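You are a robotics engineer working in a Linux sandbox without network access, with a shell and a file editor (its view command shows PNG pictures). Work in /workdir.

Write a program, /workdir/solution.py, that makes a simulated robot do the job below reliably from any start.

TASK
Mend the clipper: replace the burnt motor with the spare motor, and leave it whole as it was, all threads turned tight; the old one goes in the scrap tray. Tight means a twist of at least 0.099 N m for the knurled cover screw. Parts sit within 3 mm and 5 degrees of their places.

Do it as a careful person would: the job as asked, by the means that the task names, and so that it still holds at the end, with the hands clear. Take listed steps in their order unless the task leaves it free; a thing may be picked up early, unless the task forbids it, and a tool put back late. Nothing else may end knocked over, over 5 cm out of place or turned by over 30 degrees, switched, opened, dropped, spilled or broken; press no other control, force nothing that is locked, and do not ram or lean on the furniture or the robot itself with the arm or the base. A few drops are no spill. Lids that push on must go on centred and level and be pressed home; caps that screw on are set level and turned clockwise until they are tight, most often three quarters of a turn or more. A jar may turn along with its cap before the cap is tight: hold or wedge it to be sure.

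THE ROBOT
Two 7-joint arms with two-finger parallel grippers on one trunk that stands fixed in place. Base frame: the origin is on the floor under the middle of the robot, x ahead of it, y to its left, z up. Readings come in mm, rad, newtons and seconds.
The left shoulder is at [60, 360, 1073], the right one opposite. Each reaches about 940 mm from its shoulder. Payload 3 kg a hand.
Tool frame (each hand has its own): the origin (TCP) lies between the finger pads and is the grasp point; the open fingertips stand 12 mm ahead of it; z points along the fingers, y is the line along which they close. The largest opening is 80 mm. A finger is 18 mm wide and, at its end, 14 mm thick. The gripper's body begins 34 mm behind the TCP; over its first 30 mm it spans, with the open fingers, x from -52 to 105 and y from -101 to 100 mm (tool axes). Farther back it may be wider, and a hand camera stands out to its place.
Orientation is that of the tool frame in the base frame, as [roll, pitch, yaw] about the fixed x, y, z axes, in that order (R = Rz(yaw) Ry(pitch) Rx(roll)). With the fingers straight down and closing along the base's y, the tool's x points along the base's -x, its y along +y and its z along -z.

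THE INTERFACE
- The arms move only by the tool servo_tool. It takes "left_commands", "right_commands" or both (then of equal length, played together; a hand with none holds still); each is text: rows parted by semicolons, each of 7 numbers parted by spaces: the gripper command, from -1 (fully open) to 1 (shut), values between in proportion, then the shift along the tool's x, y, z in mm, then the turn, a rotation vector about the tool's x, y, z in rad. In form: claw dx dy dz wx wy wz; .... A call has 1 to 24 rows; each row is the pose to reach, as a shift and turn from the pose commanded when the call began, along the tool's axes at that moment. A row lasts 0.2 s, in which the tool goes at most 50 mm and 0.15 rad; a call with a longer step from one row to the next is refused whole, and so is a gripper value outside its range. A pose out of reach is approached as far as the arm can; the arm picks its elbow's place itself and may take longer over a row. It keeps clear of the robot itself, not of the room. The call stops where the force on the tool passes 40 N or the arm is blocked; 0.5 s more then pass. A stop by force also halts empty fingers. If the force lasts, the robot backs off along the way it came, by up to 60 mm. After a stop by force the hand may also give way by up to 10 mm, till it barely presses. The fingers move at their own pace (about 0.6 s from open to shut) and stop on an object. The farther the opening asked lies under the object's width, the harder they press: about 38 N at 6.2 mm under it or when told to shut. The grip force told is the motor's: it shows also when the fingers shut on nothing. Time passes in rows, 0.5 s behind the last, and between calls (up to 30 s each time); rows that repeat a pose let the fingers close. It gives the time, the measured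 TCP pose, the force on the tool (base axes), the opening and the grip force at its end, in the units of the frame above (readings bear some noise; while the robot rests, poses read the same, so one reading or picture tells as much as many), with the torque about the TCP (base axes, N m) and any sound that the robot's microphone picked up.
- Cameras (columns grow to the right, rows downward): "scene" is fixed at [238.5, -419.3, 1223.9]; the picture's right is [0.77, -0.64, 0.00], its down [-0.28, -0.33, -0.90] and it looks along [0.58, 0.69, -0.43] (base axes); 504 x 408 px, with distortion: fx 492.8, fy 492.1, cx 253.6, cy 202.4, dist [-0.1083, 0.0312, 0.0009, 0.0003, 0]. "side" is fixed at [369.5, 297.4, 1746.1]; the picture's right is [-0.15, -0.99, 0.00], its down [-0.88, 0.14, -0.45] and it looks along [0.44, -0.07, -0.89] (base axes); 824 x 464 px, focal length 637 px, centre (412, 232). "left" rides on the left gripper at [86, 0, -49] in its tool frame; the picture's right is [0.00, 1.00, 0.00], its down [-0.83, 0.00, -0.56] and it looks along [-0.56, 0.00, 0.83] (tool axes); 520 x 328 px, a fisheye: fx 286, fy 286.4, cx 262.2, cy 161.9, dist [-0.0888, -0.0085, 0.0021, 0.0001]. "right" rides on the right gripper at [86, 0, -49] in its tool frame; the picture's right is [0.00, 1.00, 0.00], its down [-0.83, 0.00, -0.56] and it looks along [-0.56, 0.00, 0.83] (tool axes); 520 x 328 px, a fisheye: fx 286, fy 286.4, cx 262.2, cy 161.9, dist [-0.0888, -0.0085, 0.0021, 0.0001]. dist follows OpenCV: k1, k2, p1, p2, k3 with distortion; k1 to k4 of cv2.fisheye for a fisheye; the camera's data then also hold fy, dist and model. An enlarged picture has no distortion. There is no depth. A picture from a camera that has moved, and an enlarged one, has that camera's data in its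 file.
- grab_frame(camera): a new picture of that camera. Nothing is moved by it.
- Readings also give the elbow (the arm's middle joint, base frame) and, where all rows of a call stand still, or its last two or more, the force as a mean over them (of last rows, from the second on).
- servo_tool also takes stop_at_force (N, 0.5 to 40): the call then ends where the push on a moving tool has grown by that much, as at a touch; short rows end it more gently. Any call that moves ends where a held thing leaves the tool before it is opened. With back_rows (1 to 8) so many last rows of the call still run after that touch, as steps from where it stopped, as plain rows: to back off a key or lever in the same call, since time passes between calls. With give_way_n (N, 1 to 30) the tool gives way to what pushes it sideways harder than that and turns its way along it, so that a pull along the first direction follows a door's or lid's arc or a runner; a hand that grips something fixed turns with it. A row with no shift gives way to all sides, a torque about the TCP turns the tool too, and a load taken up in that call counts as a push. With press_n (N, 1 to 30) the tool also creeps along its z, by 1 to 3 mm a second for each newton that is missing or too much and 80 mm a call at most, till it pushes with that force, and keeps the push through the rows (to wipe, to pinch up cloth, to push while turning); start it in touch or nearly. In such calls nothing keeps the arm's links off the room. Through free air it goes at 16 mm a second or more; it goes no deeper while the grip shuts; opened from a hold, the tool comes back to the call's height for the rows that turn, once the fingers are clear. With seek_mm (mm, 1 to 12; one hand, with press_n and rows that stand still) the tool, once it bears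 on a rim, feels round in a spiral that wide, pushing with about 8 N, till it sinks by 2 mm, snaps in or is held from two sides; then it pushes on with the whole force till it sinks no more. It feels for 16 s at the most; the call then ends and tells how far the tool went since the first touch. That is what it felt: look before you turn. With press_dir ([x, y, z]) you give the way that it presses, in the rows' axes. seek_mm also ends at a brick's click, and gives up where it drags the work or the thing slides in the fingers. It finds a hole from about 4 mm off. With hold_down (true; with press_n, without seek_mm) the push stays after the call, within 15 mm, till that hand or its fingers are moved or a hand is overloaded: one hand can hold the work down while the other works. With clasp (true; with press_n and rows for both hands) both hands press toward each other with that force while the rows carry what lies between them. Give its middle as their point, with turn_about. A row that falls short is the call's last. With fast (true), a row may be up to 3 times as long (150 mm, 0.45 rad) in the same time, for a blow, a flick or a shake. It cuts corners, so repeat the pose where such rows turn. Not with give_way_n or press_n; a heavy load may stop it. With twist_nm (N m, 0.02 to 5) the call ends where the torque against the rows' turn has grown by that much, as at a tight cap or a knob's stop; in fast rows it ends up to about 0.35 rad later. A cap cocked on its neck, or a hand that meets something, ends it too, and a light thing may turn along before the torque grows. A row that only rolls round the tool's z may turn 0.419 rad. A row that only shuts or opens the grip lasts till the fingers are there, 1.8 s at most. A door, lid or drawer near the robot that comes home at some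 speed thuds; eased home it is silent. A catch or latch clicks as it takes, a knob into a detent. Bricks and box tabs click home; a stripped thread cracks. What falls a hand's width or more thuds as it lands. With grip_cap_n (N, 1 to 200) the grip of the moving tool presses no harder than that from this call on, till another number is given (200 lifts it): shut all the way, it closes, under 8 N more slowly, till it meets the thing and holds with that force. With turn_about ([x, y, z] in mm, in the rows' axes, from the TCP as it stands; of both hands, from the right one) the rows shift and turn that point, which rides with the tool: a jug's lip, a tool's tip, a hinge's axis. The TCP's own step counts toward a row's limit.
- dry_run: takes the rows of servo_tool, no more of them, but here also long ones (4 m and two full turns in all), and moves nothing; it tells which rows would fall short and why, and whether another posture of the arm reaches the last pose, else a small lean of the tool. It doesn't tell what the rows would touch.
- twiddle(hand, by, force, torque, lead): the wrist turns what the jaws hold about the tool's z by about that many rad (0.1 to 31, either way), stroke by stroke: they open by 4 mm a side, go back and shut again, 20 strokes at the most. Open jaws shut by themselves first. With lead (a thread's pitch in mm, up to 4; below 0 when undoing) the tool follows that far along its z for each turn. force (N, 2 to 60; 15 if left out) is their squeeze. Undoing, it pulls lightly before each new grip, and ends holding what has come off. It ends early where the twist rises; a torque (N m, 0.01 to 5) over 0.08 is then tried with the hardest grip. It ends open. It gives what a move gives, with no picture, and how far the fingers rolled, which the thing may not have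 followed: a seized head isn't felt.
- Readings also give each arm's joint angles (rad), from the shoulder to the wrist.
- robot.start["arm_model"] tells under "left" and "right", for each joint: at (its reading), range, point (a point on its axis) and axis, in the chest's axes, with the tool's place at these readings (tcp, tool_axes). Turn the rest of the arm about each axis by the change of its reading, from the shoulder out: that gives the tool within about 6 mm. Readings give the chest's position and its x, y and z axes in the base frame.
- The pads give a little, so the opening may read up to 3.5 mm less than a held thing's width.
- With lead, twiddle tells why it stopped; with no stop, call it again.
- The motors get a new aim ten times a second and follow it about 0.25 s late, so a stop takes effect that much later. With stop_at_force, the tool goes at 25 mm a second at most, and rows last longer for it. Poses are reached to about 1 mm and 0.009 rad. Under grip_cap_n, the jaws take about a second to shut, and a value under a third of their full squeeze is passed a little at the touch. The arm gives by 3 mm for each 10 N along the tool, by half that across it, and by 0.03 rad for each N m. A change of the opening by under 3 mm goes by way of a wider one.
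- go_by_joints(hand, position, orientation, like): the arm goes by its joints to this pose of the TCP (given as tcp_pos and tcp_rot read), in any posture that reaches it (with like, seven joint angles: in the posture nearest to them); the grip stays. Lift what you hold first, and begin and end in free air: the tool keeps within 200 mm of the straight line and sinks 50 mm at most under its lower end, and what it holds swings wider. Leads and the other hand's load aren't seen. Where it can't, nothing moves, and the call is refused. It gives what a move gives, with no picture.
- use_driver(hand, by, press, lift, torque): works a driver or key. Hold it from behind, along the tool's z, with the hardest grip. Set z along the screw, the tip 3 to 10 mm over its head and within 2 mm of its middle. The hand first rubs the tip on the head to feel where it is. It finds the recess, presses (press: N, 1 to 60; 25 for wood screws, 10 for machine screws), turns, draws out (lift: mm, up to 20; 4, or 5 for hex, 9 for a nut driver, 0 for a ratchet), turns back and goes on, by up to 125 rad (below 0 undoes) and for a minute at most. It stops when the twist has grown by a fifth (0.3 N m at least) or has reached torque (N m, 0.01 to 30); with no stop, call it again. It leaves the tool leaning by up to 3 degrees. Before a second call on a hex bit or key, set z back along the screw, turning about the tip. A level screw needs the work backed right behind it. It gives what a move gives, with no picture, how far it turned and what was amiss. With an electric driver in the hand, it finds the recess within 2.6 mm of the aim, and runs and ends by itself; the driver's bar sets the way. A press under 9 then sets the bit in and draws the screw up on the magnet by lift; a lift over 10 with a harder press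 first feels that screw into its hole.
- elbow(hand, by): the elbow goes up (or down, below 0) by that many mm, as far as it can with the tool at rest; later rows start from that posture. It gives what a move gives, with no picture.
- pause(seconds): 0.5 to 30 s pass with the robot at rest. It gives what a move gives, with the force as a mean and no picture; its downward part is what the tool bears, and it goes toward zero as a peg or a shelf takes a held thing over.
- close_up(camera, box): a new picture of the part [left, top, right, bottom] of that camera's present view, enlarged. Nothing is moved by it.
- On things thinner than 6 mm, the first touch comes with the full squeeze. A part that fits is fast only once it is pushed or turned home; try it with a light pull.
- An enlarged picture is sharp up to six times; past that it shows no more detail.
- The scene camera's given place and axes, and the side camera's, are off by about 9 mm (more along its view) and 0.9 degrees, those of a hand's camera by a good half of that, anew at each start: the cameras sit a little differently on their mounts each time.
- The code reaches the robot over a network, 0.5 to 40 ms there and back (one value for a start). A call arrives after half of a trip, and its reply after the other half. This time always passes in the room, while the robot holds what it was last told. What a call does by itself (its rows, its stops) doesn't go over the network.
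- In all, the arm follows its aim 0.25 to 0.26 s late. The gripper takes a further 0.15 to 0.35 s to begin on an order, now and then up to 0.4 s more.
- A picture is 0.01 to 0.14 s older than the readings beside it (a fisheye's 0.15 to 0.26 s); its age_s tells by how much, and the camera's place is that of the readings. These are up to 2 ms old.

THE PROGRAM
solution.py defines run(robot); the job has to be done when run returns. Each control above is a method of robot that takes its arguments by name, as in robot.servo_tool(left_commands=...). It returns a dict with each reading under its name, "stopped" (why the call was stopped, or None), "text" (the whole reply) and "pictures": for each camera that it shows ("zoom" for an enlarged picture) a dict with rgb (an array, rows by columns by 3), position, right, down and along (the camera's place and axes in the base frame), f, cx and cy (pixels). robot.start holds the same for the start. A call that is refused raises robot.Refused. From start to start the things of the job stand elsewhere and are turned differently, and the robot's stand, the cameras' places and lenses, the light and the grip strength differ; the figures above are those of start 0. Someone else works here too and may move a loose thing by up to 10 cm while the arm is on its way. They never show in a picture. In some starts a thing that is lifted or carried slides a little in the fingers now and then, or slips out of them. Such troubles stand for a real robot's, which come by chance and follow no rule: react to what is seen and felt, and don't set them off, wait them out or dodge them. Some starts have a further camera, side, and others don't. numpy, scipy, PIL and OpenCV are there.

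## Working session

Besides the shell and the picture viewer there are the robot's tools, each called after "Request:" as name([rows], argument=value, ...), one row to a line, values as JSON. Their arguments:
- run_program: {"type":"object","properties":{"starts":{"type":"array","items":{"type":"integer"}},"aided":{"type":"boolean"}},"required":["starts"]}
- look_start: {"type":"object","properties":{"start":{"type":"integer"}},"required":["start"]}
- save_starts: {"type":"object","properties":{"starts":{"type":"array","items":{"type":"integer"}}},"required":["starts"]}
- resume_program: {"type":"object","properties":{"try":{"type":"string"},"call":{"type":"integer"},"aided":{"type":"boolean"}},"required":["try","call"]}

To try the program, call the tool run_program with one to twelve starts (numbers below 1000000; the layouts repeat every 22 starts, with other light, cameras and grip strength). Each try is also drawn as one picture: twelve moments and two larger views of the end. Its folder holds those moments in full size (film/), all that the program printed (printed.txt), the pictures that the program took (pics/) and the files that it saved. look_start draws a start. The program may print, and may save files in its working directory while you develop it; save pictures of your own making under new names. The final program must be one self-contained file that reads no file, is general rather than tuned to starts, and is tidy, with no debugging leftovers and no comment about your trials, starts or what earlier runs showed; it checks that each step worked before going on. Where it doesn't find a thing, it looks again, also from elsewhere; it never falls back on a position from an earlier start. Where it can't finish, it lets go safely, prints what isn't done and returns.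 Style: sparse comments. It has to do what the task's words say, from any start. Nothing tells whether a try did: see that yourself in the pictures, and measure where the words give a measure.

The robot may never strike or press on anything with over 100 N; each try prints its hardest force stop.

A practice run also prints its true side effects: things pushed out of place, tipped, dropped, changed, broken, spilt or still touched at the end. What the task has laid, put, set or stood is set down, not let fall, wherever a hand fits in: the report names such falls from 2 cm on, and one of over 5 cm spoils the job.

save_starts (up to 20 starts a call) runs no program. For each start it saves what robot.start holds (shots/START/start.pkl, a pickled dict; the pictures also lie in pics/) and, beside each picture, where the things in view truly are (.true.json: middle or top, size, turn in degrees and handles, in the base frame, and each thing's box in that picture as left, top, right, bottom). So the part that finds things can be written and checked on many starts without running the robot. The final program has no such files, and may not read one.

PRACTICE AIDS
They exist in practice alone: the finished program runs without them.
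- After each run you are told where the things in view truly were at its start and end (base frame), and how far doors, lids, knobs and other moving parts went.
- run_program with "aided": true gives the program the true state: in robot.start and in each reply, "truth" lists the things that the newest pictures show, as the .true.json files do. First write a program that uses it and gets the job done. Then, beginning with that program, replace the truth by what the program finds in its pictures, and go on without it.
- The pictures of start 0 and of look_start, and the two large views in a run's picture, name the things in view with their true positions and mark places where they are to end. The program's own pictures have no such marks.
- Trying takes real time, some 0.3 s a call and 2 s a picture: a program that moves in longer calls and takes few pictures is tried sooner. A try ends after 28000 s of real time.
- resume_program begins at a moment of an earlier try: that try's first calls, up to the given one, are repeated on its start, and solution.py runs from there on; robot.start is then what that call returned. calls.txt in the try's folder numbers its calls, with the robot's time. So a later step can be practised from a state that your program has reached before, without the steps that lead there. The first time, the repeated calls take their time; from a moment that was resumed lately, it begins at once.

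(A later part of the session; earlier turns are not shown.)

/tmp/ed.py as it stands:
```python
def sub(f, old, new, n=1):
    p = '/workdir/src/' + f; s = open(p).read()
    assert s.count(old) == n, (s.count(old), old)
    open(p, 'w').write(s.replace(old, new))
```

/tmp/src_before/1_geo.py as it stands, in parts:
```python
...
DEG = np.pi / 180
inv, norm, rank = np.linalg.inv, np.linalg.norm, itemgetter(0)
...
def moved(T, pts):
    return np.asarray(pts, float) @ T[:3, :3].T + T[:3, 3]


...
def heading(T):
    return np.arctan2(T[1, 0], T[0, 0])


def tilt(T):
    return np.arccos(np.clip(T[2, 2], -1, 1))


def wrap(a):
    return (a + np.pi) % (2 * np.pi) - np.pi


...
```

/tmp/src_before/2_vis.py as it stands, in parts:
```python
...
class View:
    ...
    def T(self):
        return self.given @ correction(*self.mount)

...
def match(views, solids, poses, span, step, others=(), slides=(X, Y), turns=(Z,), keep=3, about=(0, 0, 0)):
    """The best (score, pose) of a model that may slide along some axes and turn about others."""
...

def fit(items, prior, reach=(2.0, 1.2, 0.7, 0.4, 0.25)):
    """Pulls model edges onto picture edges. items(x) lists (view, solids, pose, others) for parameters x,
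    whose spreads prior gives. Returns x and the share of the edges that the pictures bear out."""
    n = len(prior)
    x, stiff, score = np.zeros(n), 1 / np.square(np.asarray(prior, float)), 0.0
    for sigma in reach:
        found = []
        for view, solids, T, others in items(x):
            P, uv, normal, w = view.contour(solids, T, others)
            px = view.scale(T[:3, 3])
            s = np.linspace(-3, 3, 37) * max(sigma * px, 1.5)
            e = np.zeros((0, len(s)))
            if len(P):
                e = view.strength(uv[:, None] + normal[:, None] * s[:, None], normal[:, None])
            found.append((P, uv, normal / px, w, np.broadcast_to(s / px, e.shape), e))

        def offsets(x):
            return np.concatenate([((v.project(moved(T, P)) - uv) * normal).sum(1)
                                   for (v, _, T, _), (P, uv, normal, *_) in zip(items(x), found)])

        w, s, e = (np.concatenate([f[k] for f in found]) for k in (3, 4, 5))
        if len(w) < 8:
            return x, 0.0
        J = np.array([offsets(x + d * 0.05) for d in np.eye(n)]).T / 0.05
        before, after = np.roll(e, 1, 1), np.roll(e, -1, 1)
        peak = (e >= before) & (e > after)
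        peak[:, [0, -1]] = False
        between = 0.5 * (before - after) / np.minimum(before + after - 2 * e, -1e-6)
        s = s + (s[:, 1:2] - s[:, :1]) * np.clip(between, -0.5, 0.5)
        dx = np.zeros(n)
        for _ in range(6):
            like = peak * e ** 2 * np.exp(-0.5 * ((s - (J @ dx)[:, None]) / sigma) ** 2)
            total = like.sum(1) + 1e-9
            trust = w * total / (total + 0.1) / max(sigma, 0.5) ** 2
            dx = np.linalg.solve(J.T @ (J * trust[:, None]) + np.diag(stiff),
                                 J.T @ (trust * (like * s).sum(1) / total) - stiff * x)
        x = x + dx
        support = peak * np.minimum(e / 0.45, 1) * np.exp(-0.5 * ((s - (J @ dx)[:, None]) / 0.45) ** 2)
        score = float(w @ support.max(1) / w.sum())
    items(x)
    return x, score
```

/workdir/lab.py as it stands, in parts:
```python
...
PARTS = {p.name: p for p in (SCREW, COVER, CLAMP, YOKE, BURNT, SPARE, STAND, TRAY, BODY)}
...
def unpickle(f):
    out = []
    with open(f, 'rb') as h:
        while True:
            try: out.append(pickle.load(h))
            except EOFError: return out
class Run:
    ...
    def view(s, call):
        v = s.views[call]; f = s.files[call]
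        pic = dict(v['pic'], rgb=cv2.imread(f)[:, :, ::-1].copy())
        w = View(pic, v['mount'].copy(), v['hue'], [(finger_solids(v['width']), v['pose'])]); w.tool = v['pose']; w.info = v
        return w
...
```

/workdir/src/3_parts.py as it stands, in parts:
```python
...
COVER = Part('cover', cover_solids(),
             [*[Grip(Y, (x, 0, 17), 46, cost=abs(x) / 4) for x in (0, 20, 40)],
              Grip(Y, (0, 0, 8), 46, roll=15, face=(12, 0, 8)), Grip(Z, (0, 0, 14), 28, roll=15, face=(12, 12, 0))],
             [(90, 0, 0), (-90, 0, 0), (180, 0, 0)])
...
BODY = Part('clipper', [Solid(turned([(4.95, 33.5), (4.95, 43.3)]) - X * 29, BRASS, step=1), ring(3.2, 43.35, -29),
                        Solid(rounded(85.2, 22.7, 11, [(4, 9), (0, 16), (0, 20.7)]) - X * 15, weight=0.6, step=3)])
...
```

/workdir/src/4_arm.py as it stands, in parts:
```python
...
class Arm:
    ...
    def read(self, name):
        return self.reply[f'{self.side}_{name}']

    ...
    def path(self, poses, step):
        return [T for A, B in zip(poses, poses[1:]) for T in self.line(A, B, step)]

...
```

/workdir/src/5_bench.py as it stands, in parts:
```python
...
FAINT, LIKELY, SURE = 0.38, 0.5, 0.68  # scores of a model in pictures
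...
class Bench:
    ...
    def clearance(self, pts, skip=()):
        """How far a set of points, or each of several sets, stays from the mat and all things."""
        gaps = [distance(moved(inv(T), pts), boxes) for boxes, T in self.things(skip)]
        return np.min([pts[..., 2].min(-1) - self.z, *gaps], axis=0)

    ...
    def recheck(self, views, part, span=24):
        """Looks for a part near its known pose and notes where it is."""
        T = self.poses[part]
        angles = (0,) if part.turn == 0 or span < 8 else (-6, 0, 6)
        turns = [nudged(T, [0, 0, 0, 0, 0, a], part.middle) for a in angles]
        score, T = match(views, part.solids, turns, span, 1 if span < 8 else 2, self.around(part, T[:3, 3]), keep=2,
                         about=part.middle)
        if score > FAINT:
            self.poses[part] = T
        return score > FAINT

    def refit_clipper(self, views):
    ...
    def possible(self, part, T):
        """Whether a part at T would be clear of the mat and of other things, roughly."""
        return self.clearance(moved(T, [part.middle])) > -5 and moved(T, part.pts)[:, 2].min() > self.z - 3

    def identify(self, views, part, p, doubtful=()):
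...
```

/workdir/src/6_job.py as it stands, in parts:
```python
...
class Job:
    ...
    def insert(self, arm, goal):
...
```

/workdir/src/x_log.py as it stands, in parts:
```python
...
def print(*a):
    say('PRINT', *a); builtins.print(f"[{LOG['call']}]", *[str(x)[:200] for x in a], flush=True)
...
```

```bash
cd /workdir && ./lg 050 17 | cut -c1-200 | tail -90
```

```text
[44 76] see identify spare motor 0.74 at [730.06 32.33 752.18] yaw 173.9 tilt 0.0 true [730.0, 33.0, 752.0] 174.0 tilt 0 pic 44
[44 76] label kept tilt 0 true [730.0, 33.0, 752.0] 174.0 tilt 0
[44 76] hunt scrap tray
[50 91] see identify scrap tray 0.56 at [854.16 -3.77 753.18] yaw 18.7 tilt 0.0 true [854.0, -3.0, 753.0] -162.0 tilt 0 pic 50
[56 102] see identify scrap tray 0.47 at [854.54 -3.6 753.18] yaw 17.8 tilt 0.0 true [854.0, -3.0, 753.0] -162.0 tilt 0 pic 56
[57 107] parked left [-0.19 -0.45 0.04 2.56 0.02 1.03 -0.17]
[62 113] cal 1 0.87 [839.94 204.2 742.18] -89.6 mount [-1.49 -0.41 -5. -0.13 0.56 -0.35] true [840.0, 205.0, 768.0] -90.0 tilt 0
[65 118] cal 2 0.83 [840. 204.14 742.19] -89.6 mount [-1.32 -1.55 -6.38 -0.39 0.52 0.08] true [840.0, 205.0, 768.0] -90.0 tilt 0
[68 123] cal 3 0.84 [839.78 203.81 742.06] -89.6 mount [-3.79 -0.8 -6.77 -0.1 1.1 0.17] true [840.0, 205.0, 768.0] -90.0 tilt 0
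[71 128] cal 4 0.82 [839.83 203.79 742.05] -89.7 mount [-2.13 0.14 -7.1 0.16 0.64 0.13] true [840.0, 205.0, 768.0] -90.0 tilt 0
[71 128] card [884.56 335.31 742.18] [891.18 776.91 742.18]
[71 128] unscrew 
[72 132] parked right [0.13 -0.47 -0.27 2.56 -0.14 1.04 -0.04]
[75 137] see recheck screw 0.94 at [839.94 233.35 790.88] yaw -89.2 tilt 0.0 true [840.0, 234.0, 790.0] -90.0 tilt 0 pic 75
[78 140] arc [839.94 233.35 804.68] -70 70
[126 237] load 0.11
[127 238] holds w 14.6 grip 49.4 at [839.9 232.7 813.6]
[128 239] plan screw 11: left grasp [0. 0. 24.6] lean 0 yaw -19 goal [850.4 379.15 748.18] -89 spare 5 hand 14
[128 239] put screw stand tcp [850.4 379.15 772.78]
[131 244] see check_grasp screw 0.73 at [850.38 380.04 791.62] yaw -89.6 tilt 0.2 true [850.0, 380.0, 792.0] 40.0 tilt 0 pic 131
[139 253] ! left [850.8 379.3 772.2] w 14.6 touch 
[143 256] see recheck screw 0.90 at [850.51 379.46 758.88] yaw -91.8 tilt 0.0 true [850.0, 380.0, 758.0] 41.0 tilt 0 pic 143
[143 256] plan cover 14: left grasp [0. 0. 17.] lean 0 yaw -90 goal [740. 415. 742.18] -90 spare 110 hand 24
[143 256] pick left cover
[146 262] see recheck cover 0.51 at [839.71 216.12 777.81] yaw -89.4 tilt 0.0 true [840.0, 218.0, 778.0] -90.0 tilt 0 pic 146
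[152 270] holds w 44.9 grip 48.3 at [839.8 216. 780.6]
[155 274] load 0.32
[156 275] put cover mat tcp [740. 414.88 759.6]
[159 283] ! left [740.3 414.9 759.6] w 44.9 touch 
[163 286] see recheck cover 0.70 at [739.57 414.53 756.81] yaw -89.5 tilt 0.0 true [740.0, 416.0, 757.0] -90.0 tilt 0 pic 163
[169 297] see refit_clipper clipper 0.69 at [840.56 217.31 768.37] yaw -89.5 tilt 0.0 true [840.0, 204.0, 768.0] -90.0 tilt 0 pic 166
[169 297] refit True [839.58 202.63 742.18] -89.7 true [840.0, 204.0, 768.0] -90.0 tilt 0 [166, 169]
[169 297] plan cover 3: left grasp [0. 0. 17.] lean 0 yaw -89 goal [739.57 414.53 742.18] -89 spare 111 hand 24
[169 297] pick left cover
[172 300] see recheck cover 0.72 at [739.51 414.67 756.81] yaw -89.5 tilt 0.0 true [740.0, 416.0, 757.0] -90.0 tilt 0 pic 172
[176 306] holds w 45.1 grip 49.0 at [739.2 415. 759.7]
[177 307] pass_cover
[178 310] ! left [747.7 293.8 828.7] w 0.0 the held thing left the tool; the commanded pose is now the measured one 
[179 311] hunt cover
[188 324] see identify cover 0.55 at [741.98 381.53 756.81] yaw -80.0 tilt 0.0 true [741.0, 382.0, 757.0] -80.0 tilt 0 pic 188
[188 324] spots [765.41 358.25 750.81] [741.41 376.25 756.81] [744.41 415.25 750.81] true [741.0, 382.0, 757.0] -80.0 tilt 0 [185, 188]
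[195 344] see identify cover 0.42 at [742.05 381.28 756.81] yaw -80.1 tilt 0.0 true [741.0, 382.0, 757.0] -80.0 tilt 0 pic 195
[195 344] see tumbled cover 0.43 at [744.27 381.52 741.88] yaw 101.6 tilt 162.4 true [741.0, 382.0, 757.0] -80.0 tilt 0 pic 195
[201 381] see identify cover 0.49 at [741.98 381.68 756.81] yaw -80.0 tilt 0.0 true [741.0, 382.0, 757.0] -80.0 tilt 0 pic 201
[201 381] spots [749.19 368.01 750.81] [746.19 398.01 750.81] [737.19 377.01 783.81] true [741.0, 382.0, 757.0] -80.0 tilt 0 [198, 201]
[208 403] see identify cover 0.43 at [741.68 380.19 756.81] yaw -80.4 tilt 0.0 true [741.0, 382.0, 757.0] -80.0 tilt 0 pic 208
[208 403] see tumbled cover 0.51 at [743.07 380.11 742.52] yaw 100.3 tilt 177.3 true [741.0, 382.0, 757.0] -80.0 tilt 0 pic 208
[214 439] see identify cover 0.28 at [834.83 215.28 756.81] yaw -85.9 tilt 180.0 true [741.0, 382.0, 757.0] -80.0 tilt 0 pic 214
[214 439] spots [830.49 244.63 777.81] [809.49 223.63 771.81] [812.49 244.63 804.81] true [741.0, 382.0, 757.0] -80.0 tilt 0 [211, 214]
[221 462] see identify cover 0.26 at [835.36 231.14 756.81] yaw 96.3 tilt 180.0 true [741.0, 382.0, 757.0] -80.0 tilt 0 pic 221
[221 462] see tumbled cover 0.30 at [844.43 220.41 757.67] yaw 90.0 tilt 45.9 true [741.0, 382.0, 757.0] -80.0 tilt 0 pic 221
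[230 506] spots [838.86 149.28 779.18] [832.86 173.28 797.18] [826.86 230.28 770.18] true [741.0, 382.0, 757.0] -80.0 tilt 0 [224, 227, 230]
[237 518] see identify cover 0.26 at [840.49 137.55 756.81] yaw -88.6 tilt 180.0 true [741.0, 382.0, 757.0] -80.0 tilt 0 pic 237
[237 518] spots [832.86 149.28 779.18] [817.86 149.28 806.18] [808.86 164.28 767.18] true [741.0, 382.0, 757.0] -80.0 tilt 0 [234, 237]
[244 541] see identify cover 0.22 at [840.65 140.24 756.81] yaw -88.2 tilt 180.0 true [741.0, 382.0, 757.0] -80.0 tilt 0 pic 244
[244 541] see tumbled cover 0.29 at [844.14 140.44 762.66] yaw 91.2 tilt 49.7 true [741.0, 382.0, 757.0] -80.0 tilt 0 pic 244
[250 581] see identify cover 0.39 at [830.52 194.15 764.98] yaw -89.7 tilt 90.0 true [741.0, 382.0, 757.0] -80.0 tilt 0 pic 250
[250 581] spots [832.86 143.28 779.18] [814.86 146.28 803.18] [832.86 170.28 794.18] true [741.0, 382.0, 757.0] -80.0 tilt 0 [247, 250]
[257 604] see identify cover 0.39 at [830.38 194.16 764.98] yaw -90.0 tilt 90.0 true [741.0, 382.0, 757.0] -80.0 tilt 0 pic 257
[257 604] see tumbled cover 0.28 at [841.83 137.35 763.54] yaw 91.6 tilt 59.7 true [741.0, 382.0, 757.0] -80.0 tilt 0 pic 257
[263 642] see identify cover 0.32 at [841.62 190.3 756.81] yaw -89.3 tilt 0.0 true [741.0, 382.0, 757.0] -80.0 tilt 0 pic 263
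[263 642] spots [827.38 176.16 785.98] [818.38 221.16 770.98] [809.38 164.16 764.98] true [741.0, 382.0, 757.0] -80.0 tilt 0 [260, 263]
[270 664] see identify cover 0.34 at [839.59 188.29 756.81] yaw -89.5 tilt 180.0 true [741.0, 382.0, 757.0] -80.0 tilt 0 pic 270
[270 664] see tumbled cover 0.44 at [842.39 188.37 764.66] yaw 90.7 tilt 49.9 true [741.0, 382.0, 757.0] -80.0 tilt 0 pic 270
[276 704] see identify cover 0.35 at [832.23 216.57 756.81] yaw 90.1 tilt 180.0 true [741.0, 382.0, 757.0] -80.0 tilt 0 pic 276
[276 704] spots [826.86 230.28 770.18] [811.86 227.28 797.18] [829.86 251.28 797.18] true [741.0, 382.0, 757.0] -80.0 tilt 0 [273, 276]
[283 728] see identify cover 0.32 at [837.51 196.76 756.81] yaw 90.1 tilt 180.0 true [741.0, 382.0, 757.0] -80.0 tilt 0 pic 283
[283 728] see tumbled cover 0.29 at [832.16 218.57 763.22] yaw 92.7 tilt 159.0 true [741.0, 382.0, 757.0] -80.0 tilt 0 pic 283
[295 774] PRINT harness: it slipped from the fingers
[295 774] plan cover 3: left grasp [0. 0. 17.] lean 0 yaw -80 goal [741.68 380.19 742.18] -80 spare 110 hand 24
[295 774] pick left cover
[298 779] see recheck cover 0.41 at [730.67 403.62 756.81] yaw -79.4 tilt 0.0 true [721.0, 458.0, 757.0] -80.0 tilt 0 pic 298
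[298 779] PRINT harness: it has moved
[298 779] plan cover 3: left grasp [0. 0. 17.] lean 0 yaw -79 goal [730.67 403.62 742.18] -79 spare 120 hand 24
[298 779] pick left cover
[301 782] see recheck cover 0.42 at [729.52 409.26 756.81] yaw -79.5 tilt 0.0 true [721.0, 458.0, 757.0] -80.0 tilt 0 pic 301
[306 788] holds w 45.2 grip 49.0 at [729.5 409.2 758.1]
[307 790] pass_cover
[310 800] j left [-0.05 1.11 0.46 1.23 1.37 1.17 -0.72] servo_tool
[316 815] jaws right 0 left [767.7 -0.8 912.6] w 45.2 F [-5.8 0.3 3.5] j [-0.05 1.11 0.46 1.23 1.37 1.17 -0.72] right [813. 0.7 912.1] w 0.0 F [6. 0.5 -3.7] j [-0.07 1.36 0.68 0.87 1.05 1.14
[318 816] jaws right 70 left [769.7 0.3 911.6] w 45.2 F [-0.1 1.1 -0.4] j [-0.05 1.11 0.46 1.23 1.37 1.17 -0.72] right [811.9 2.1 913.5] w 70.5 F [0.2 0.3 0.6] j [-0.07 1.36 0.68 0.88 1.05 1
[321 825] parked right [0.1 -0.48 -0.24 2.57 -0.13 1.03 -0.05]
[322 828] passed to left w 45.2 grasp [0.05 0. 15.92]
[322 828] HARNESS holder left
[322 828] plan cover none
[322 828] PRINT harness: 'NoneType' object is not subscriptable
[324 837] ! left [770. 0.4 779.7] w 45.2 touch 
[327 844] parked left [0.4 -0.52 -0.52 2.56 -0.28 1.06 0.08]
[327 844] PRINT Not done: harness; put on the cover
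[327 844] end
```

```bash
cd /workdir && cat > /tmp/st.py <<'E'
from lab import *
import collections
S = collections.defaultdict(list)
for d in sorted(glob.glob('runs/0[345]*_start*')):
    if not os.path.exists(d + '/matches.pkl'): continue
    for m in unpickle(d + '/matches.pkl'):
        if m['who'] == 'recheck':
            P = PARTS[m['part']]
            mid = m['poses'][len(m['poses']) // 2]
            off = norm(moved(m['T'], P.middle) - moved(mid, P.middle))
            S[m['part'], m['span'], 'up' if tilt(m['T']) < 0.1 else 'not', 'near' if off < 8 else 'far'].append((m['score'], d[5:], m['call']))
for k in sorted(S):
    v = sorted(S[k]); s = np.array([x[0] for x in v])
    print(k, len(v), np.percentile(s, [5, 50]).round(2), [f'{a:.2f}' for a in s[(s > .36) & (s < .52)]][:14])
E
./py /tmp/st.py
```

```text
('burnt motor', 5, 'not', 'near') 15 [0.76 0.81] []
('burnt motor', 5, 'up', 'near') 162 [0.73 0.82] []
('burnt motor', 16, 'up', 'near') 225 [0.69 0.8 ] ['0.38']
('burnt motor', 24, 'not', 'near') 9 [0.8  0.82] []
('burnt motor', 24, 'up', 'far') 5 [0.06 0.09] []
('burnt motor', 24, 'up', 'near') 217 [0.69 0.75] ['0.41']
('clamp', 2, 'up', 'near') 119 [0.57 0.62] []
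('clamp', 5, 'not', 'near') 1 [0.86 0.86] []
('clamp', 5, 'up', 'near') 161 [0.78 0.86] []
('clamp', 6, 'up', 'near') 138 [0.84 0.89] []
('clamp', 16, 'up', 'far') 1 [0.87 0.87] []
('clamp', 16, 'up', 'near') 162 [0.82 0.89] []
('clamp', 24, 'not', 'near') 31 [0.53 0.88] ['0.43']
('clamp', 24, 'up', 'far') 10 [0.06 0.07] []
('clamp', 24, 'up', 'near') 156 [0.82 0.89] []
('cover', 5, 'up', 'near') 169 [0.48 0.56] ['0.44', '0.45', '0.46', '0.46', '0.46', '0.47', '0.47', '0.47', '0.48', '0.48', '0.48', '0.49', '0.49', '0.49']
('cover', 6, 'up', 'near') 141 [0.49 0.56] ['0.45', '0.47', '0.47', '0.47', '0.48', '0.48', '0.49', '0.49', '0.50', '0.50', '0.50', '0.51', '0.51', '0.51']
('cover', 16, 'up', 'near') 185 [0.69 0.76] []
('cover', 24, 'not', 'near') 17 [0.43 0.63] ['0.38', '0.44', '0.47']
('cover', 24, 'up', 'far') 19 [0.15 0.22] ['0.41']
('cover', 24, 'up', 'near') 174 [0.69 0.76] ['0.42']
('scrap tray', 24, 'up', 'far') 11 [0.1  0.27] ['0.37', '0.41', '0.52']
('scrap tray', 24, 'up', 'near') 285 [0.52 0.67] ['0.41', '0.43', '0.45', '0.46', '0.47', '0.48', '0.49', '0.49', '0.50', '0.50', '0.50', '0.51', '0.51', '0.52']
('screw', 5, 'not', 'near') 1 [0.87 0.87] []
('screw', 5, 'up', 'near') 15 [0.88 0.92] []
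('screw', 6, 'up', 'near') 599 [0.9  0.94] []
('screw', 24, 'not', 'far') 11 [0.46 0.5 ] ['0.45', '0.46', '0.47', '0.49', '0.49', '0.50', '0.52', '0.52']
('screw', 24, 'not', 'near') 159 [0.73 0.9 ] ['0.43', '0.48']
('screw', 24, 'up', 'near') 148 [0.9  0.92] []
('screw stand', 24, 'up', 'near') 11 [0.81 0.87] []
('spare motor', 2, 'up', 'near') 364 [0.51 0.63] ['0.45', '0.46', '0.46', '0.47', '0.47', '0.48', '0.48', '0.49', '0.49', '0.49', '0.50', '0.50', '0.50', '0.50']
('spare motor', 5, 'not', 'near') 22 [0.45 0.64] ['0.40', '0.45', '0.48', '0.48', '0.50']
('spare motor', 5, 'up', 'near') 7 [0.59 0.65] []
('spare motor', 6, 'up', 'near') 145 [0.55 0.64] ['0.44', '0.48', '0.49']
('spare motor', 16, 'up', 'near') 124 [0.65 0.77] []
('spare motor', 24, 'not', 'far') 2 [0.04 0.05] []
('spare motor', 24, 'not', 'near') 49 [0.55 0.79] ['0.38', '0.50']
('spare motor', 24, 'up', 'far') 21 [0.07 0.09] []
('spare motor', 24, 'up', 'near') 305 [0.67 0.79] []
('yoke', 2, 'up', 'near') 241 [0.49 0.61] ['0.44', '0.44', '0.45', '0.45', '0.46', '0.46', '0.47', '0.48', '0.48', '0.48', '0.48', '0.49', '0.49', '0.51']
('yoke', 5, 'not', 'near') 3 [0.67 0.74] []
('yoke', 5, 'up', 'near') 162 [0.74 0.82] []
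('yoke', 6, 'up', 'near') 140 [0.88 0.91] []
('yoke', 16, 'up', 'far') 3 [0.48 0.63] ['0.46']
('yoke', 16, 'up', 'near') 162 [0.89 0.92] ['0.40']
('yoke', 24, 'not', 'far') 1 [0.7 0.7] []
('yoke', 24, 'not', 'near') 13 [0.56 0.92] []
('yoke', 24, 'up', 'far') 8 [0.08 0.17] ['0.38']
('yoke', 24, 'up', 'near') 169 [0.88 0.92] ['0.41']
```

```bash
cd /workdir && cat > /tmp/tol.py <<'E'
from lab import *
import lab, inspect
src = open('/workdir/src/2_vis.py').read()
a = src.index('def fit(items'); body = src[a:]
new = body.replace("np.broadcast_to(s / px, e.shape), e))", "np.broadcast_to(s / px, e.shape), e, np.full(len(w), max(0.45, norm(T[:3, 3] - view.eye) / 400))))").replace(
 "w, s, e = (np.concatenate([f[k] for f in found]) for k in (3, 4, 5))", "w, s, e, slack = (np.concatenate([f[k] for f in found]) for k in (3, 4, 5, 6))").replace("/ 0.45) ** 2)\n        score", "/ slack[:, None]) ** 2)\n        score")
assert new.count('slack') == 2
old_fit = lab.fit
ns = dict(lab.__dict__); exec(new, ns); new_fit = ns['fit']
for run, st in [(50, s) for s in (17, 206, 20, 4, 12, 8)]:
    R = Run(run, st)
    for m in R.matches:
        if m['part'] != 'cover' or m['who'] not in ('identify', 'tumbled') or not m['truth']: continue
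        V = [R.view(c) for c in m['calls']]
        others = [(PARTS[n].solids if n else BODY.solids[:1], P) for n, P in m['others']]
        out = []
        for f in (old_fit, new_fit):
            lab.fit = f
            out.append(lab.match(V, COVER.solids, [m['T']], 0, 1, others, about=COVER.middle)[0])
        t = m['truth']; off = norm(moved(m['T'], COVER.middle) - t['centre'])
        dy = abs(wrap(heading(m['T']) - t['yaw'] * DEG)) / DEG
        print(st, m['call'], m['who'][:4], len(V), f"{out[0]:.2f} {out[1]:.2f}", 'TRUE ' if off < 4 and abs(tilt(m['T']) / DEG - t['tilt']) < 10 else 'false', f"off {off:.0f} dyaw {dy:.0f} tilt {tilt(m['T']) / DEG:.0f}/{t['tilt']} z {moved(m['T'], COVER.middle)[2]:.0f} d {norm(V[0].eye - m['T'][:3, 3]):.0f}", flush=True)
E
timeout 560 ./py /tmp/tol.py
```

```text
17 188 iden 2 0.55 0.70 TRUE  off 1 dyaw 0 tilt 0/0 z 757 d 310
17 195 iden 4 0.42 0.60 TRUE  off 1 dyaw 0 tilt 0/0 z 757 d 310
17 195 tumb 4 0.45 0.58 false off 15 dyaw 178 tilt 162/0 z 742 d 297
17 201 iden 2 0.49 0.65 TRUE  off 1 dyaw 0 tilt 0/0 z 757 d 311
17 208 iden 4 0.43 0.62 TRUE  off 2 dyaw 0 tilt 0/0 z 757 d 311
17 208 tumb 4 0.51 0.60 false off 15 dyaw 180 tilt 177/0 z 743 d 299
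17 214 iden 2 0.25 0.36 false off 191 dyaw 6 tilt 180/0 z 757 d 298
17 221 iden 4 0.26 0.37 false off 178 dyaw 176 tilt 180/0 z 757 d 299
17 221 tumb 4 0.31 0.44 false off 192 dyaw 170 tilt 46/0 z 758 d 318
17 237 iden 2 0.26 0.36 false off 264 dyaw 9 tilt 180/0 z 757 d 306
17 244 iden 4 0.22 0.32 false off 261 dyaw 8 tilt 180/0 z 757 d 306
17 244 tumb 4 0.29 0.40 false off 263 dyaw 171 tilt 50/0 z 763 d 317
17 250 iden 2 0.39 0.51 false off 208 dyaw 10 tilt 90/0 z 765 d 333
17 257 iden 4 0.39 0.51 false off 208 dyaw 10 tilt 90/0 z 765 d 333
17 257 tumb 4 0.24 0.35 false off 265 dyaw 172 tilt 60/0 z 764 d 334
17 263 iden 2 0.32 0.43 false off 217 dyaw 9 tilt 0/0 z 757 d 322
17 270 iden 4 0.34 0.47 false off 217 dyaw 10 tilt 180/0 z 757 d 297
17 270 tumb 4 0.44 0.56 false off 219 dyaw 171 tilt 50/0 z 765 d 306
17 276 iden 2 0.34 0.47 false off 189 dyaw 170 tilt 180/0 z 757 d 300
17 283 iden 4 0.32 0.44 false off 209 dyaw 170 tilt 180/0 z 757 d 305
17 283 tumb 4 0.28 0.39 false off 187 dyaw 173 tilt 159/0 z 763 d 299
206 211 iden 2 0.62 0.79 TRUE  off 1 dyaw 180 tilt 180/179 z 757 d 375
206 218 iden 4 0.62 0.78 TRUE  off 1 dyaw 180 tilt 180/179 z 757 d 375
206 218 tumb 4 0.74 0.87 TRUE  off 2 dyaw 0 tilt 179/179 z 758 d 373
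206 242 iden 2 0.69 0.82 TRUE  off 1 dyaw 180 tilt 180/179 z 757 d 291
206 251 iden 2 0.71 0.85 TRUE  off 1 dyaw 180 tilt 180/179 z 757 d 291
206 287 iden 2 0.57 0.75 TRUE  off 2 dyaw 1 tilt 0/0 z 757 d 399
206 294 iden 4 0.53 0.74 TRUE  off 1 dyaw 1 tilt 0/0 z 757 d 399
206 294 tumb 4 0.70 0.83 false off 11 dyaw 0 tilt 178/0 z 746 d 384
206 320 iden 2 0.69 0.82 TRUE  off 1 dyaw 0 tilt 0/0 z 757 d 318
20 211 iden 2 0.71 0.84 TRUE  off 1 dyaw 0 tilt 180/179 z 757 d 282
20 234 iden 2 0.57 0.73 TRUE  off 1 dyaw 0 tilt 180/179 z 757 d 289
20 241 iden 4 0.58 0.74 TRUE  off 1 dyaw 0 tilt 180/179 z 757 d 289
20 241 tumb 4 0.72 0.83 TRUE  off 1 dyaw 180 tilt 178/179 z 757 d 288
20 250 iden 2 0.54 0.70 TRUE  off 1 dyaw 179 tilt 180/179 z 757 d 293
20 257 iden 4 0.57 0.73 TRUE  off 1 dyaw 180 tilt 180/179 z 757 d 293
20 257 tumb 4 0.69 0.81 false off 5 dyaw 180 tilt 178/179 z 757 d 291
20 297 iden 2 0.66 0.80 TRUE  off 1 dyaw 0 tilt 0/0 z 757 d 312
20 304 iden 4 0.62 0.79 TRUE  off 1 dyaw 0 tilt 0/0 z 757 d 312
20 304 tumb 4 0.34 0.40 false off 30 dyaw 179 tilt 122/0 z 744 d 302
4 193 iden 2 0.65 0.79 TRUE  off 1 dyaw 179 tilt 180/179 z 757 d 284
4 200 iden 4 0.50 0.67 TRUE  off 1 dyaw 180 tilt 180/179 z 757 d 284
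4 200 tumb 4 0.45 0.58 false off 4 dyaw 180 tilt 140/179 z 758 d 290
4 224 iden 2 0.65 0.79 TRUE  off 1 dyaw 180 tilt 180/179 z 757 d 285
4 231 iden 4 0.60 0.76 TRUE  off 1 dyaw 179 tilt 180/179 z 757 d 285
4 231 tumb 4 0.74 0.83 TRUE  off 2 dyaw 1 tilt 178/179 z 758 d 284
4 240 iden 2 0.69 0.82 TRUE  off 1 dyaw 0 tilt 180/179 z 757 d 285
4 276 iden 2 0.65 0.76 TRUE  off 1 dyaw 0 tilt 0/0 z 757 d 313
4 283 iden 4 0.45 0.63 TRUE  off 1 dyaw 0 tilt 0/0 z 757 d 313
4 283 tumb 4 0.44 0.54 false off 9 dyaw 180 tilt 146/0 z 749 d 300
4 292 iden 2 0.62 0.79 TRUE  off 1 dyaw 0 tilt 0/0 z 757 d 313
4 299 iden 4 0.47 0.67 TRUE  off 2 dyaw 0 tilt 0/0 z 757 d 312
4 299 tumb 4 0.42 0.55 false off 12 dyaw 1 tilt 153/0 z 746 d 301
4 305 iden 2 0.37 0.48 false off 100 dyaw 1 tilt 180/0 z 757 d 306
4 312 iden 4 0.33 0.46 false off 101 dyaw 1 tilt 180/0 z 757 d 306
4 312 tumb 4 0.33 0.45 false off 108 dyaw 179 tilt 51/0 z 761 d 317
4 328 iden 2 0.26 0.34 false off 113 dyaw 179 tilt 0/0 z 757 d 331
4 335 iden 4 0.24 0.32 false off 111 dyaw 179 tilt 180/0 z 757 d 306
4 335 tumb 4 0.23 0.31 false off 110 dyaw 26 tilt 81/0 z 751 d 326
4 341 iden 2 0.38 0.49 false off 101 dyaw 179 tilt 180/0 z 757 d 319
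4 348 iden 4 0.36 0.49 false off 101 dyaw 179 tilt 180/0 z 757 d 319
4 348 tumb 4 0.25 0.34 false off 115 dyaw 163 tilt 100/0 z 756 d 334
4 354 iden 2 0.40 0.51 false off 94 dyaw 0 tilt 180/0 z 757 d 302
4 361 iden 4 0.34 0.47 false off 100 dyaw 1 tilt 180/0 z 757 d 308
4 361 tumb 4 0.33 0.44 false off 107 dyaw 179 tilt 38/0 z 762 d 320
4 382 iden 2 0.18 0.24 false off 38 dyaw 16 tilt 90/0 z 765 d 275
4 389 iden 4 0.56 0.73 TRUE  off 2 dyaw 0 tilt 0/0 z 757 d 297
4 389 tumb 4 0.37 0.47 false off 30 dyaw 179 tilt 136/0 z 751 d 280
4 395 iden 2 0.62 0.77 TRUE  off 1 dyaw 0 tilt 0/0 z 757 d 312
4 402 iden 4 0.52 0.71 TRUE  off 2 dyaw 0 tilt 0/0 z 757 d 311
4 402 tumb 4 0.48 0.61 false off 11 dyaw 0 tilt 146/0 z 746 d 295
12 211 iden 2 0.56 0.72 TRUE  off 1 dyaw 0 tilt 180/179 z 757 d 277
12 218 iden 4 0.61 0.75 TRUE  off 1 dyaw 0 tilt 180/179 z 757 d 277
12 218 tumb 4 0.61 0.74 TRUE  off 2 dyaw 179 tilt 176/179 z 755 d 280
12 227 iden 2 0.59 0.74 TRUE  off 1 dyaw 0 tilt 180/179 z 757 d 275
12 234 iden 4 0.62 0.76 TRUE  off 1 dyaw 0 tilt 180/179 z 757 d 275
12 234 tumb 4 0.62 0.75 TRUE  off 2 dyaw 179 tilt 176/179 z 755 d 276
12 272 iden 2 0.71 0.85 TRUE  off 1 dyaw 0 tilt 0/0 z 757 d 312
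12 297 iden 2 0.70 0.84 TRUE  off 1 dyaw 0 tilt 0/0 z 757 d 299
8 236 iden 2 0.71 0.86 TRUE  off 1 dyaw 1 tilt 180/179 z 757 d 366
8 261 iden 2 0.67 0.80 TRUE  off 1 dyaw 180 tilt 180/179 z 757 d 275
8 268 iden 4 0.65 0.79 TRUE  off 1 dyaw 180 tilt 180/179 z 757 d 275
8 268 tumb 4 0.53 0.63 false off 9 dyaw 180 tilt 113/179 z 765 d 283
8 274 iden 2 0.64 0.78 TRUE  off 1 dyaw 180 tilt 180/179 z 757 d 277
8 281 iden 4 0.59 0.75 TRUE  off 1 dyaw 179 tilt 180/179 z 757 d 278
8 281 tumb 4 0.52 0.63 false off 6 dyaw 180 tilt 56/179 z 762 d 298
8 290 iden 2 0.67 0.81 TRUE  off 1 dyaw 1 tilt 180/179 z 757 d 278
8 297 iden 4 0.64 0.78 TRUE  off 1 dyaw 0 tilt 180/179 z 757 d 278
8 297 tumb 4 0.55 0.66 false off 6 dyaw 180 tilt 124/179 z 761 d 286
8 338 iden 2 0.68 0.85 TRUE  off 0 dyaw 0 tilt 0/0 z 757 d 306
```

```bash
cd /workdir && cp -r src old/src_ctx11a && cat /tmp/ed.py && cat > /tmp/e1.py <<'E'
import sys; sys.path.insert(0, '/tmp')
from ed import sub
sub('src/2_vis.py', "            found.append((P, uv, normal / px, w, np.broadcast_to(s / px, e.shape), e))\n",
 "            slack = np.full((len(P), 1), max(norm(T[:3, 3] - view.eye) / 400, 0.45))\n"
 "            found.append((P, uv, normal / px, w, np.broadcast_to(s / px, e.shape), e, slack))\n")
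sub('src/2_vis.py', "w, s, e = (np.concatenate([f[k] for f in found]) for k in (3, 4, 5))", "w, s, e, slack = (np.concatenate([f[k] for f in found]) for k in (3, 4, 5, 6))")
sub('src/2_vis.py', "[:, None]) / 0.45) ** 2)\n        score", "[:, None]) / slack) ** 2)\n        score")
sub('src/5_bench.py', """        return self.clearance(moved(T, [part.middle])) > -5 and moved(T, part.pts)[:, 2].min() > self.z - 3
""", """        pts = moved(inv(self.poses[BODY]) @ T, part.pts)
        in_jig = (abs(pts) < (108, 28, 5)).all(1).any()
        return self.clearance(moved(T, [part.middle])) > -5 and pts[:, 2].min() > -3 and not in_jig
""")
sub('src/5_bench.py', """        if score > FAINT:
            self.poses[part] = T
        return score > FAINT
""", """        in_the_open = part.grips and span > 8 and tilt(T) < 0.1
        seen = score > (LIKELY if in_the_open else FAINT)
        if seen:
            self.poses[part] = T
        return seen
""")
E
python3 /tmp/e1.py && diff -r src old/src_ctx11a; cat mock.py | head -40
```

```text
def sub(f, old, new, n=1):
    p = '/workdir/src/' + f; s = open(p).read()
    assert s.count(old) == n, (s.count(old), old)
    open(p, 'w').write(s.replace(old, new))
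# kinematic stand-in: checks row limits and the flow of the job, with perfect sight
import sys, os, json, glob, pickle
os.makedirs('/tmp/mock', exist_ok=True); os.chdir('/tmp/mock')
src = ''.join(open(f).read() for f in sorted(glob.glob('/workdir/src/[0-9]_*.py')))
exec(compile(src, 'sol', 'exec'))
def world(n):
    f = sorted(glob.glob(f'/workdir/runs/*_start{n}/bench.pkl'))
    if f: return pickle.load(open(f[-1], 'rb'))
    T = {}
    for f in glob.glob(f'/workdir/shots/{n}/pics/*.true.json'):
        for t in json.load(open(f))['things']: T[t['name']] = t
    b = flat(*T['hair clipper body']['centre'][:2], 742, -np.pi / 2)
    P = {'clipper': b, 'screw stand': b @ frame((-175, 10, 0)), 'spare motor': SPARE.resting(rot(Z * T['spare motor']['yaw'] * DEG), *T['spare motor']['centre'][:2], 742),
         'scrap tray': flat(*(T['scrap tray'].get('top') or T['scrap tray']['centre'])[:2], 742, T['scrap tray']['yaw'] * DEG)}
    mat = (abs(PLAN[..., 0] - b[0, 3] - 40) < 210) & (abs(PLAN[..., 1] - 130) < 500)
    return 742, P, [([(np.array([0, 58, -100]), np.array([300, 480, 300]))], flat(b[0, 3] + 52, b[1, 3] + 29, 742) @ frame(R=rot(Y * CARD_LEAN)))], mat
class Robot:
    class Refused(Exception): pass
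    def __init__(s, n):
        s.start = pickle.load(open('/workdir/shots/0/start.pkl', 'rb')); s.r = dict(s.start); s.t = 0; s.calls = 0; s.turn = 0; s.least = {}
        s.T = {k: frame(s.start[k + '_tcp_pos'], Rotation.from_euler('xyz', s.start[k + '_tcp_rot']).as_matrix()) for k in ('left', 'right')}
    def reply(s, stopped=None):
        s.calls += 1; r = dict(s.r, stopped=stopped)
        for k, T in s.T.items():
            r[k + '_tcp_pos'] = T[:3, 3].copy(); r[k + '_tcp_rot'] = Rotation.from_matrix(T[:3, :3]).as_euler('xyz'); r[k + '_mean force'] = [0, 0, 0]
        return r
    def pause(s, seconds): s.t += seconds; return s.reply()
    def twiddle(s, **k): return s.reply('torque')
    def servo_tool(s, left_commands=None, right_commands=None, **o):
        k = 'left' if left_commands else 'right'; rows = np.array([r.split() for r in (left_commands or right_commands).split(';')], float)
        assert len(rows) <= 24; T0 = s.T[k]; arm = getattr(s.job, k); s.t += 0.5
        for row in rows:
            T = T0 @ frame(row[1:4], rot(row[4:])); d, a = gap(s.T[k], T); w = rotvec(inv(s.T[k]) @ T); s.t += 0.2
            assert d <= 50 and (a <= 0.15 or a <= 0.419 and norm(w[:2]) < 1e-3), (d, a)
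            if arm.spare_reach(T) < -1: print('   short', k, T[:3, 3].round(), round(arm.spare_reach(T)))
            f = sys._getframe(); names = []
            while f: names.append(f.f_code.co_name); f.f_code.co_name == 'put' and arm.part and setattr(s, 'goal', f.f_locals['goal'] @ arm.grasp); f = f.f_back
            if 'put' in names and 'lower' in names and T[2, 3] < s.goal[2, 3]: s.T[k] = s.goal; return s.reply('force')
            if 'twist_nm' in o:
                s.turn += aTraceback (most recent call last):
  File "/tmp/e1.py", line 3, in <module>
    sub('src/2_vis.py', "            found.append((P, uv, normal / px, w, np.broadcast_to(s / px, e.shape), e))\n",
    ~~~^^^^^^^^^^^^^^^^^^^^^^^^^^^^^^^^^^^^^^^^^^^^^^^^^^^^^^^^^^^^^^^^^^^^^^^^^^^^^^^^^^^^^^^^^^^^^^^^^^^^^^^^^^^^
     "            slack = np.full((len(P), 1), max(norm(T[:3, 3] - view.eye) / 400, 0.45))\n"
     ^^^^^^^^^^^^^^^^^^^^^^^^^^^^^^^^^^^^^^^^^^^^^^^^^^^^^^^^^^^^^^^^^^^^^^^^^^^^^^^^^^^^^^^^
     "            found.append((P, uv, normal / px, w, np.broadcast_to(s / px, e.shape), e, slack))\n")
     ^^^^^^^^^^^^^^^^^^^^^^^^^^^^^^^^^^^^^^^^^^^^^^^^^^^^^^^^^^^^^^^^^^^^^^^^^^^^^^^^^^^^^^^^^^^^^^^^^^
  File "/tmp/ed.py", line 2, in sub
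    p = '/workdir/src/' + f; s = open(p).read()
                                 ~~~~^^^
FileNotFoundError: [Errno 2] No such file or directory: '/workdir/src/src/2_vis.py'
```

```bash
cd /workdir && sed -i "s#'src/#'#" /tmp/e1.py && python3 /tmp/e1.py && diff -r src old/src_ctx11a; timeout 300 python3 mock.py 17 | tail -5; ./build.sh src/[0-9]_*.py src/x_log.py src/x_back.py
```

```text
diff -r src/2_vis.py old/src_ctx11a/2_vis.py
226,227c226
<             slack = np.full((len(P), 1), max(norm(T[:3, 3] - view.eye) / 400, 0.45))
<             found.append((P, uv, normal / px, w, np.broadcast_to(s / px, e.shape), e, slack))
---
>             found.append((P, uv, normal / px, w, np.broadcast_to(s / px, e.shape), e))
233c232
<         w, s, e, slack = (np.concatenate([f[k] for f in found]) for k in (3, 4, 5, 6))
---
>         w, s, e = (np.concatenate([f[k] for f in found]) for k in (3, 4, 5))
250c249
<         support = peak * np.minimum(e / 0.45, 1) * np.exp(-0.5 * ((s - (J @ dx)[:, None]) / slack) ** 2)
---
>         support = peak * np.minimum(e / 0.45, 1) * np.exp(-0.5 * ((s - (J @ dx)[:, None]) / 0.45) ** 2)
diff -r src/5_bench.py old/src_ctx11a/5_bench.py
192,194c192
<         in_the_open = part.grips and span > 8 and tilt(T) < 0.1
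<         seen = score > (LIKELY if in_the_open else FAINT)
<         if seen:
---
>         if score > FAINT:
196c194
<         return seen
---
>         return score > FAINT
238,240c236
<         pts = moved(inv(self.poses[BODY]) @ T, part.pts)
<         in_jig = (abs(pts) < (108, 28, 5)).all(1).any()
<         return self.clearance(moved(T, [part.middle])) > -5 and pts[:, 2].min() > -3 and not in_jig
---
>         return self.clearance(moved(T, [part.middle])) > -5 and moved(T, part.pts)[:, 2].min() > self.z - 3
cover        14 left z17 lean 0: [740. 415. 759.] yaw -90 reach 110 hand 24 -> [840. 219. 780.] yaw -90 reach 4 hand 28 
screw        7 left z24 lean 10: [850. 379. 773.] yaw -14 reach 36 hand 12 -> [840. 233. 809.] yaw -60 reach 30 hand 28 1.5s
arc -70 70
The clipper is mended.
calls 237 time 431
```

Request:
run_program(starts=[17,206,4,9,14,1], aided=true)

```text
start 17: the program ran to its end; ended at 559 s after 298 calls; force stops 0; side effects: none; picture: runs/051_start17/film.png
truly, at the start (base frame, mm): spare motor middle [730.0, 33.0, 752.0], turned 174.0 degrees; clipper cover middle [840.0, 220.0, 778.0], turned -90.0 degrees; knurled cover screw middle [840.0, 234.0, 790.0], turned -90.0 degrees; scrap tray top [854.0, -3.0, 746.0], turned -162.0 degrees; hair clipper body middle [840.0, 205.0, 768.0], turned -90.0 degrees; scrap tray middle [854.0, -3.0, 753.0], turned -162.0 degrees
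truly, at the end (base frame, mm): spare motor middle [730.0, 33.0, 752.0], turned 174.0 degrees; drive yoke middle [840.0, 173.0, 766.0], turned -90.0 degrees; clipper cover middle [840.0, 221.0, 778.0], turned -90.0 degrees; motor clamp middle [840.0, 205.0, 770.0], turned -90.0 degrees; knurled cover screw middle [850.0, 379.0, 758.0], turned 40.0 degrees; burnt motor middle [840.0, 196.0, 764.0], turned -90.0 degrees; scrap tray top [854.0, -3.0, 746.0], turned -162.0 degrees
[248] cover: it is not seen upright in its place
[298] The clipper is mended.

start 206: the program ran to its end; ended at 562 s after 306 calls; force stops 0; side effects: none; picture: runs/051_start206/film.png
truly, at the start (base frame, mm): spare motor middle [847.0, -69.0, 752.0], turned -131.0 degrees; clipper cover middle [790.0, 120.0, 778.0], turned -90.0 degrees; knurled cover screw middle [790.0, 134.0, 790.0], turned -90.0 degrees; scrap tray top [707.0, -67.0, 746.0], turned -85.0 degrees; scrap tray middle [707.0, -67.0, 753.0], turned -85.0 degrees; hair clipper body middle [790.0, 105.0, 768.0], turned -90.0 degrees; leaflet middle [940.0, 344.0, 875.0], turned -91.0 degrees
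truly, at the end (base frame, mm): spare motor middle [847.0, -69.0, 752.0], turned -131.0 degrees; drive yoke middle [790.0, 72.0, 766.0], turned -90.0 degrees; clipper cover middle [790.0, 120.0, 778.0], turned -90.0 degrees; motor clamp middle [790.0, 105.0, 770.0], turned -90.0 degrees; knurled cover screw middle [800.0, 280.0, 758.0], turned 81.0 degrees; burnt motor middle [790.0, 96.0, 764.0], turned -90.0 degrees; scrap tray top [707.0, -67.0, 746.0], turned -85.0 degrees
[306] The clipper is mended.

start 4: the program ran to its end; ended at 571 s after 290 calls; force stops 0; side effects: none; picture: runs/051_start4/film.png
truly, at the start (base frame, mm): spare motor middle [782.0, 45.0, 752.0], turned 5.0 degrees; clipper cover middle [690.0, 120.0, 778.0], turned -90.0 degrees; knurled cover screw middle [690.0, 134.0, 790.0], turned -90.0 degrees; scrap tray top [644.0, -102.0, 746.0], turned -26.0 degrees; scrap tray middle [644.0, -102.0, 753.0], turned -26.0 degrees; hair clipper body middle [690.0, 105.0, 768.0], turned -90.0 degrees; leaflet middle [839.0, 402.0, 875.0], turned -89.0 degrees
truly, at the end (base frame, mm): spare motor middle [782.0, 45.0, 752.0], turned 5.0 degrees; drive yoke middle [689.0, 71.0, 766.0], turned -90.0 degrees; clipper cover middle [690.0, 119.0, 778.0], turned -90.0 degrees; motor clamp middle [690.0, 104.0, 770.0], turned -90.0 degrees; knurled cover screw middle [700.0, 280.0, 758.0], turned 121.0 degrees; burnt motor middle [689.0, 95.0, 764.0], turned -90.0 degrees; scrap tray top [644.0, -102.0, 746.0], turned -26.0 degrees; leaflet middle [839.0, 402.0, 875.0], turned -89.0 degrees
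[188] harness: it was not where it had been
[290] The clipper is mended.

start 9: the program ran to its end; ended at 597 s after 309 calls; force stops 0; side effects: none; picture: runs/051_start9/film.png
truly, at the start (base frame, mm): spare motor middle [661.0, 41.0, 752.0], turned -111.0 degrees; clipper cover middle [790.0, 120.0, 778.0], turned -90.0 degrees; knurled cover screw middle [790.0, 134.0, 790.0], turned -90.0 degrees; scrap tray top [750.0, -225.0, 746.0], turned -90.0 degrees; scrap tray middle [750.0, -225.0, 753.0], turned -90.0 degrees; hair clipper body middle [790.0, 105.0, 768.0], turned -90.0 degrees; leaflet middle [933.0, 446.0, 875.0], turned -92.0 degrees
truly, at the end (base frame, mm): spare motor middle [661.0, 41.0, 752.0], turned -111.0 degrees; drive yoke middle [790.0, 72.0, 766.0], turned -91.0 degrees; clipper cover middle [790.0, 120.0, 778.0], turned -90.0 degrees; motor clamp middle [790.0, 105.0, 770.0], turned -90.0 degrees; knurled cover screw middle [800.0, 280.0, 758.0], turned 41.0 degrees; burnt motor middle [789.0, 96.0, 764.0], turned -90.0 degrees; scrap tray top [750.0, -225.0, 746.0], turned -90.0 degrees
[309] The clipper is mended.

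start 14: the program ran to its end; ended at 555 s after 298 calls; force stops 0; side effects: none; picture: runs/051_start14/film.png
truly, at the start (base frame, mm): spare motor middle [790.0, -56.0, 752.0], turned -118.0 degrees; clipper cover middle [690.0, 120.0, 778.0], turned -90.0 degrees; knurled cover screw middle [690.0, 134.0, 790.0], turned -90.0 degrees; scrap tray top [650.0, -225.0, 746.0], turned -90.0 degrees; scrap tray middle [650.0, -225.0, 753.0], turned -90.0 degrees; hair clipper body middle [690.0, 105.0, 768.0], turned -90.0 degrees; leaflet middle [811.0, 446.0, 875.0], turned -89.0 degrees; insulating tape middle [870.0, -420.0, 749.0], turned -90.0 degrees
truly, at the end (base frame, mm): spare motor middle [790.0, -56.0, 752.0], turned -118.0 degrees; drive yoke middle [689.0, 72.0, 766.0], turned -90.0 degrees; clipper cover middle [689.0, 121.0, 778.0], turned -90.0 degrees; motor clamp middle [690.0, 105.0, 770.0], turned -90.0 degrees; knurled cover screw middle [700.0, 280.0, 758.0], turned 51.0 degrees; burnt motor middle [689.0, 96.0, 764.0], turned -90.0 degrees; scrap tray top [650.0, -225.0, 746.0], turned -90.0 degrees; scrap tray middle [650.0, -225.0, 753.0], turned -90.0 degrees; leaflet middle [811.0, 446.0, 875.0], turned -89.0 degrees
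[298] The clipper is mended.

start 1: the program ran to its end; ended at 630 s after 334 calls; force stops 0; side effects: none; picture: runs/051_start1/film.png
truly, at the start (base frame, mm): spare motor middle [702.0, -48.0, 752.0], turned -44.0 degrees; clipper cover middle [790.0, 170.0, 778.0], turned -90.0 degrees; knurled cover screw middle [790.0, 184.0, 790.0], turned -90.0 degrees; scrap tray top [750.0, -175.0, 746.0], turned -90.0 degrees; scrap tray middle [750.0, -175.0, 753.0], turned -90.0 degrees; leaflet middle [919.0, 495.0, 875.0], turned -84.0 degrees; hair clipper body middle [790.0, 155.0, 768.0], turned -90.0 degrees
truly, at the end (base frame, mm): spare motor middle [702.0, -48.0, 752.0], turned -44.0 degrees; drive yoke middle [789.0, 122.0, 766.0], turned -90.0 degrees; clipper cover middle [789.0, 171.0, 778.0], turned -90.0 degrees; motor clamp middle [790.0, 155.0, 770.0], turned -90.0 degrees; knurled cover screw middle [800.0, 330.0, 758.0], turned 54.0 degrees; burnt motor middle [789.0, 146.0, 764.0], turned -90.0 degrees; scrap tray top [750.0, -175.0, 746.0], turned -90.0 degrees
[183] harness: it was not where it had been
[273] cover: it slipped from the fingers
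[310] cover: it is not seen upright in its place
[334] The clipper is mended.
```

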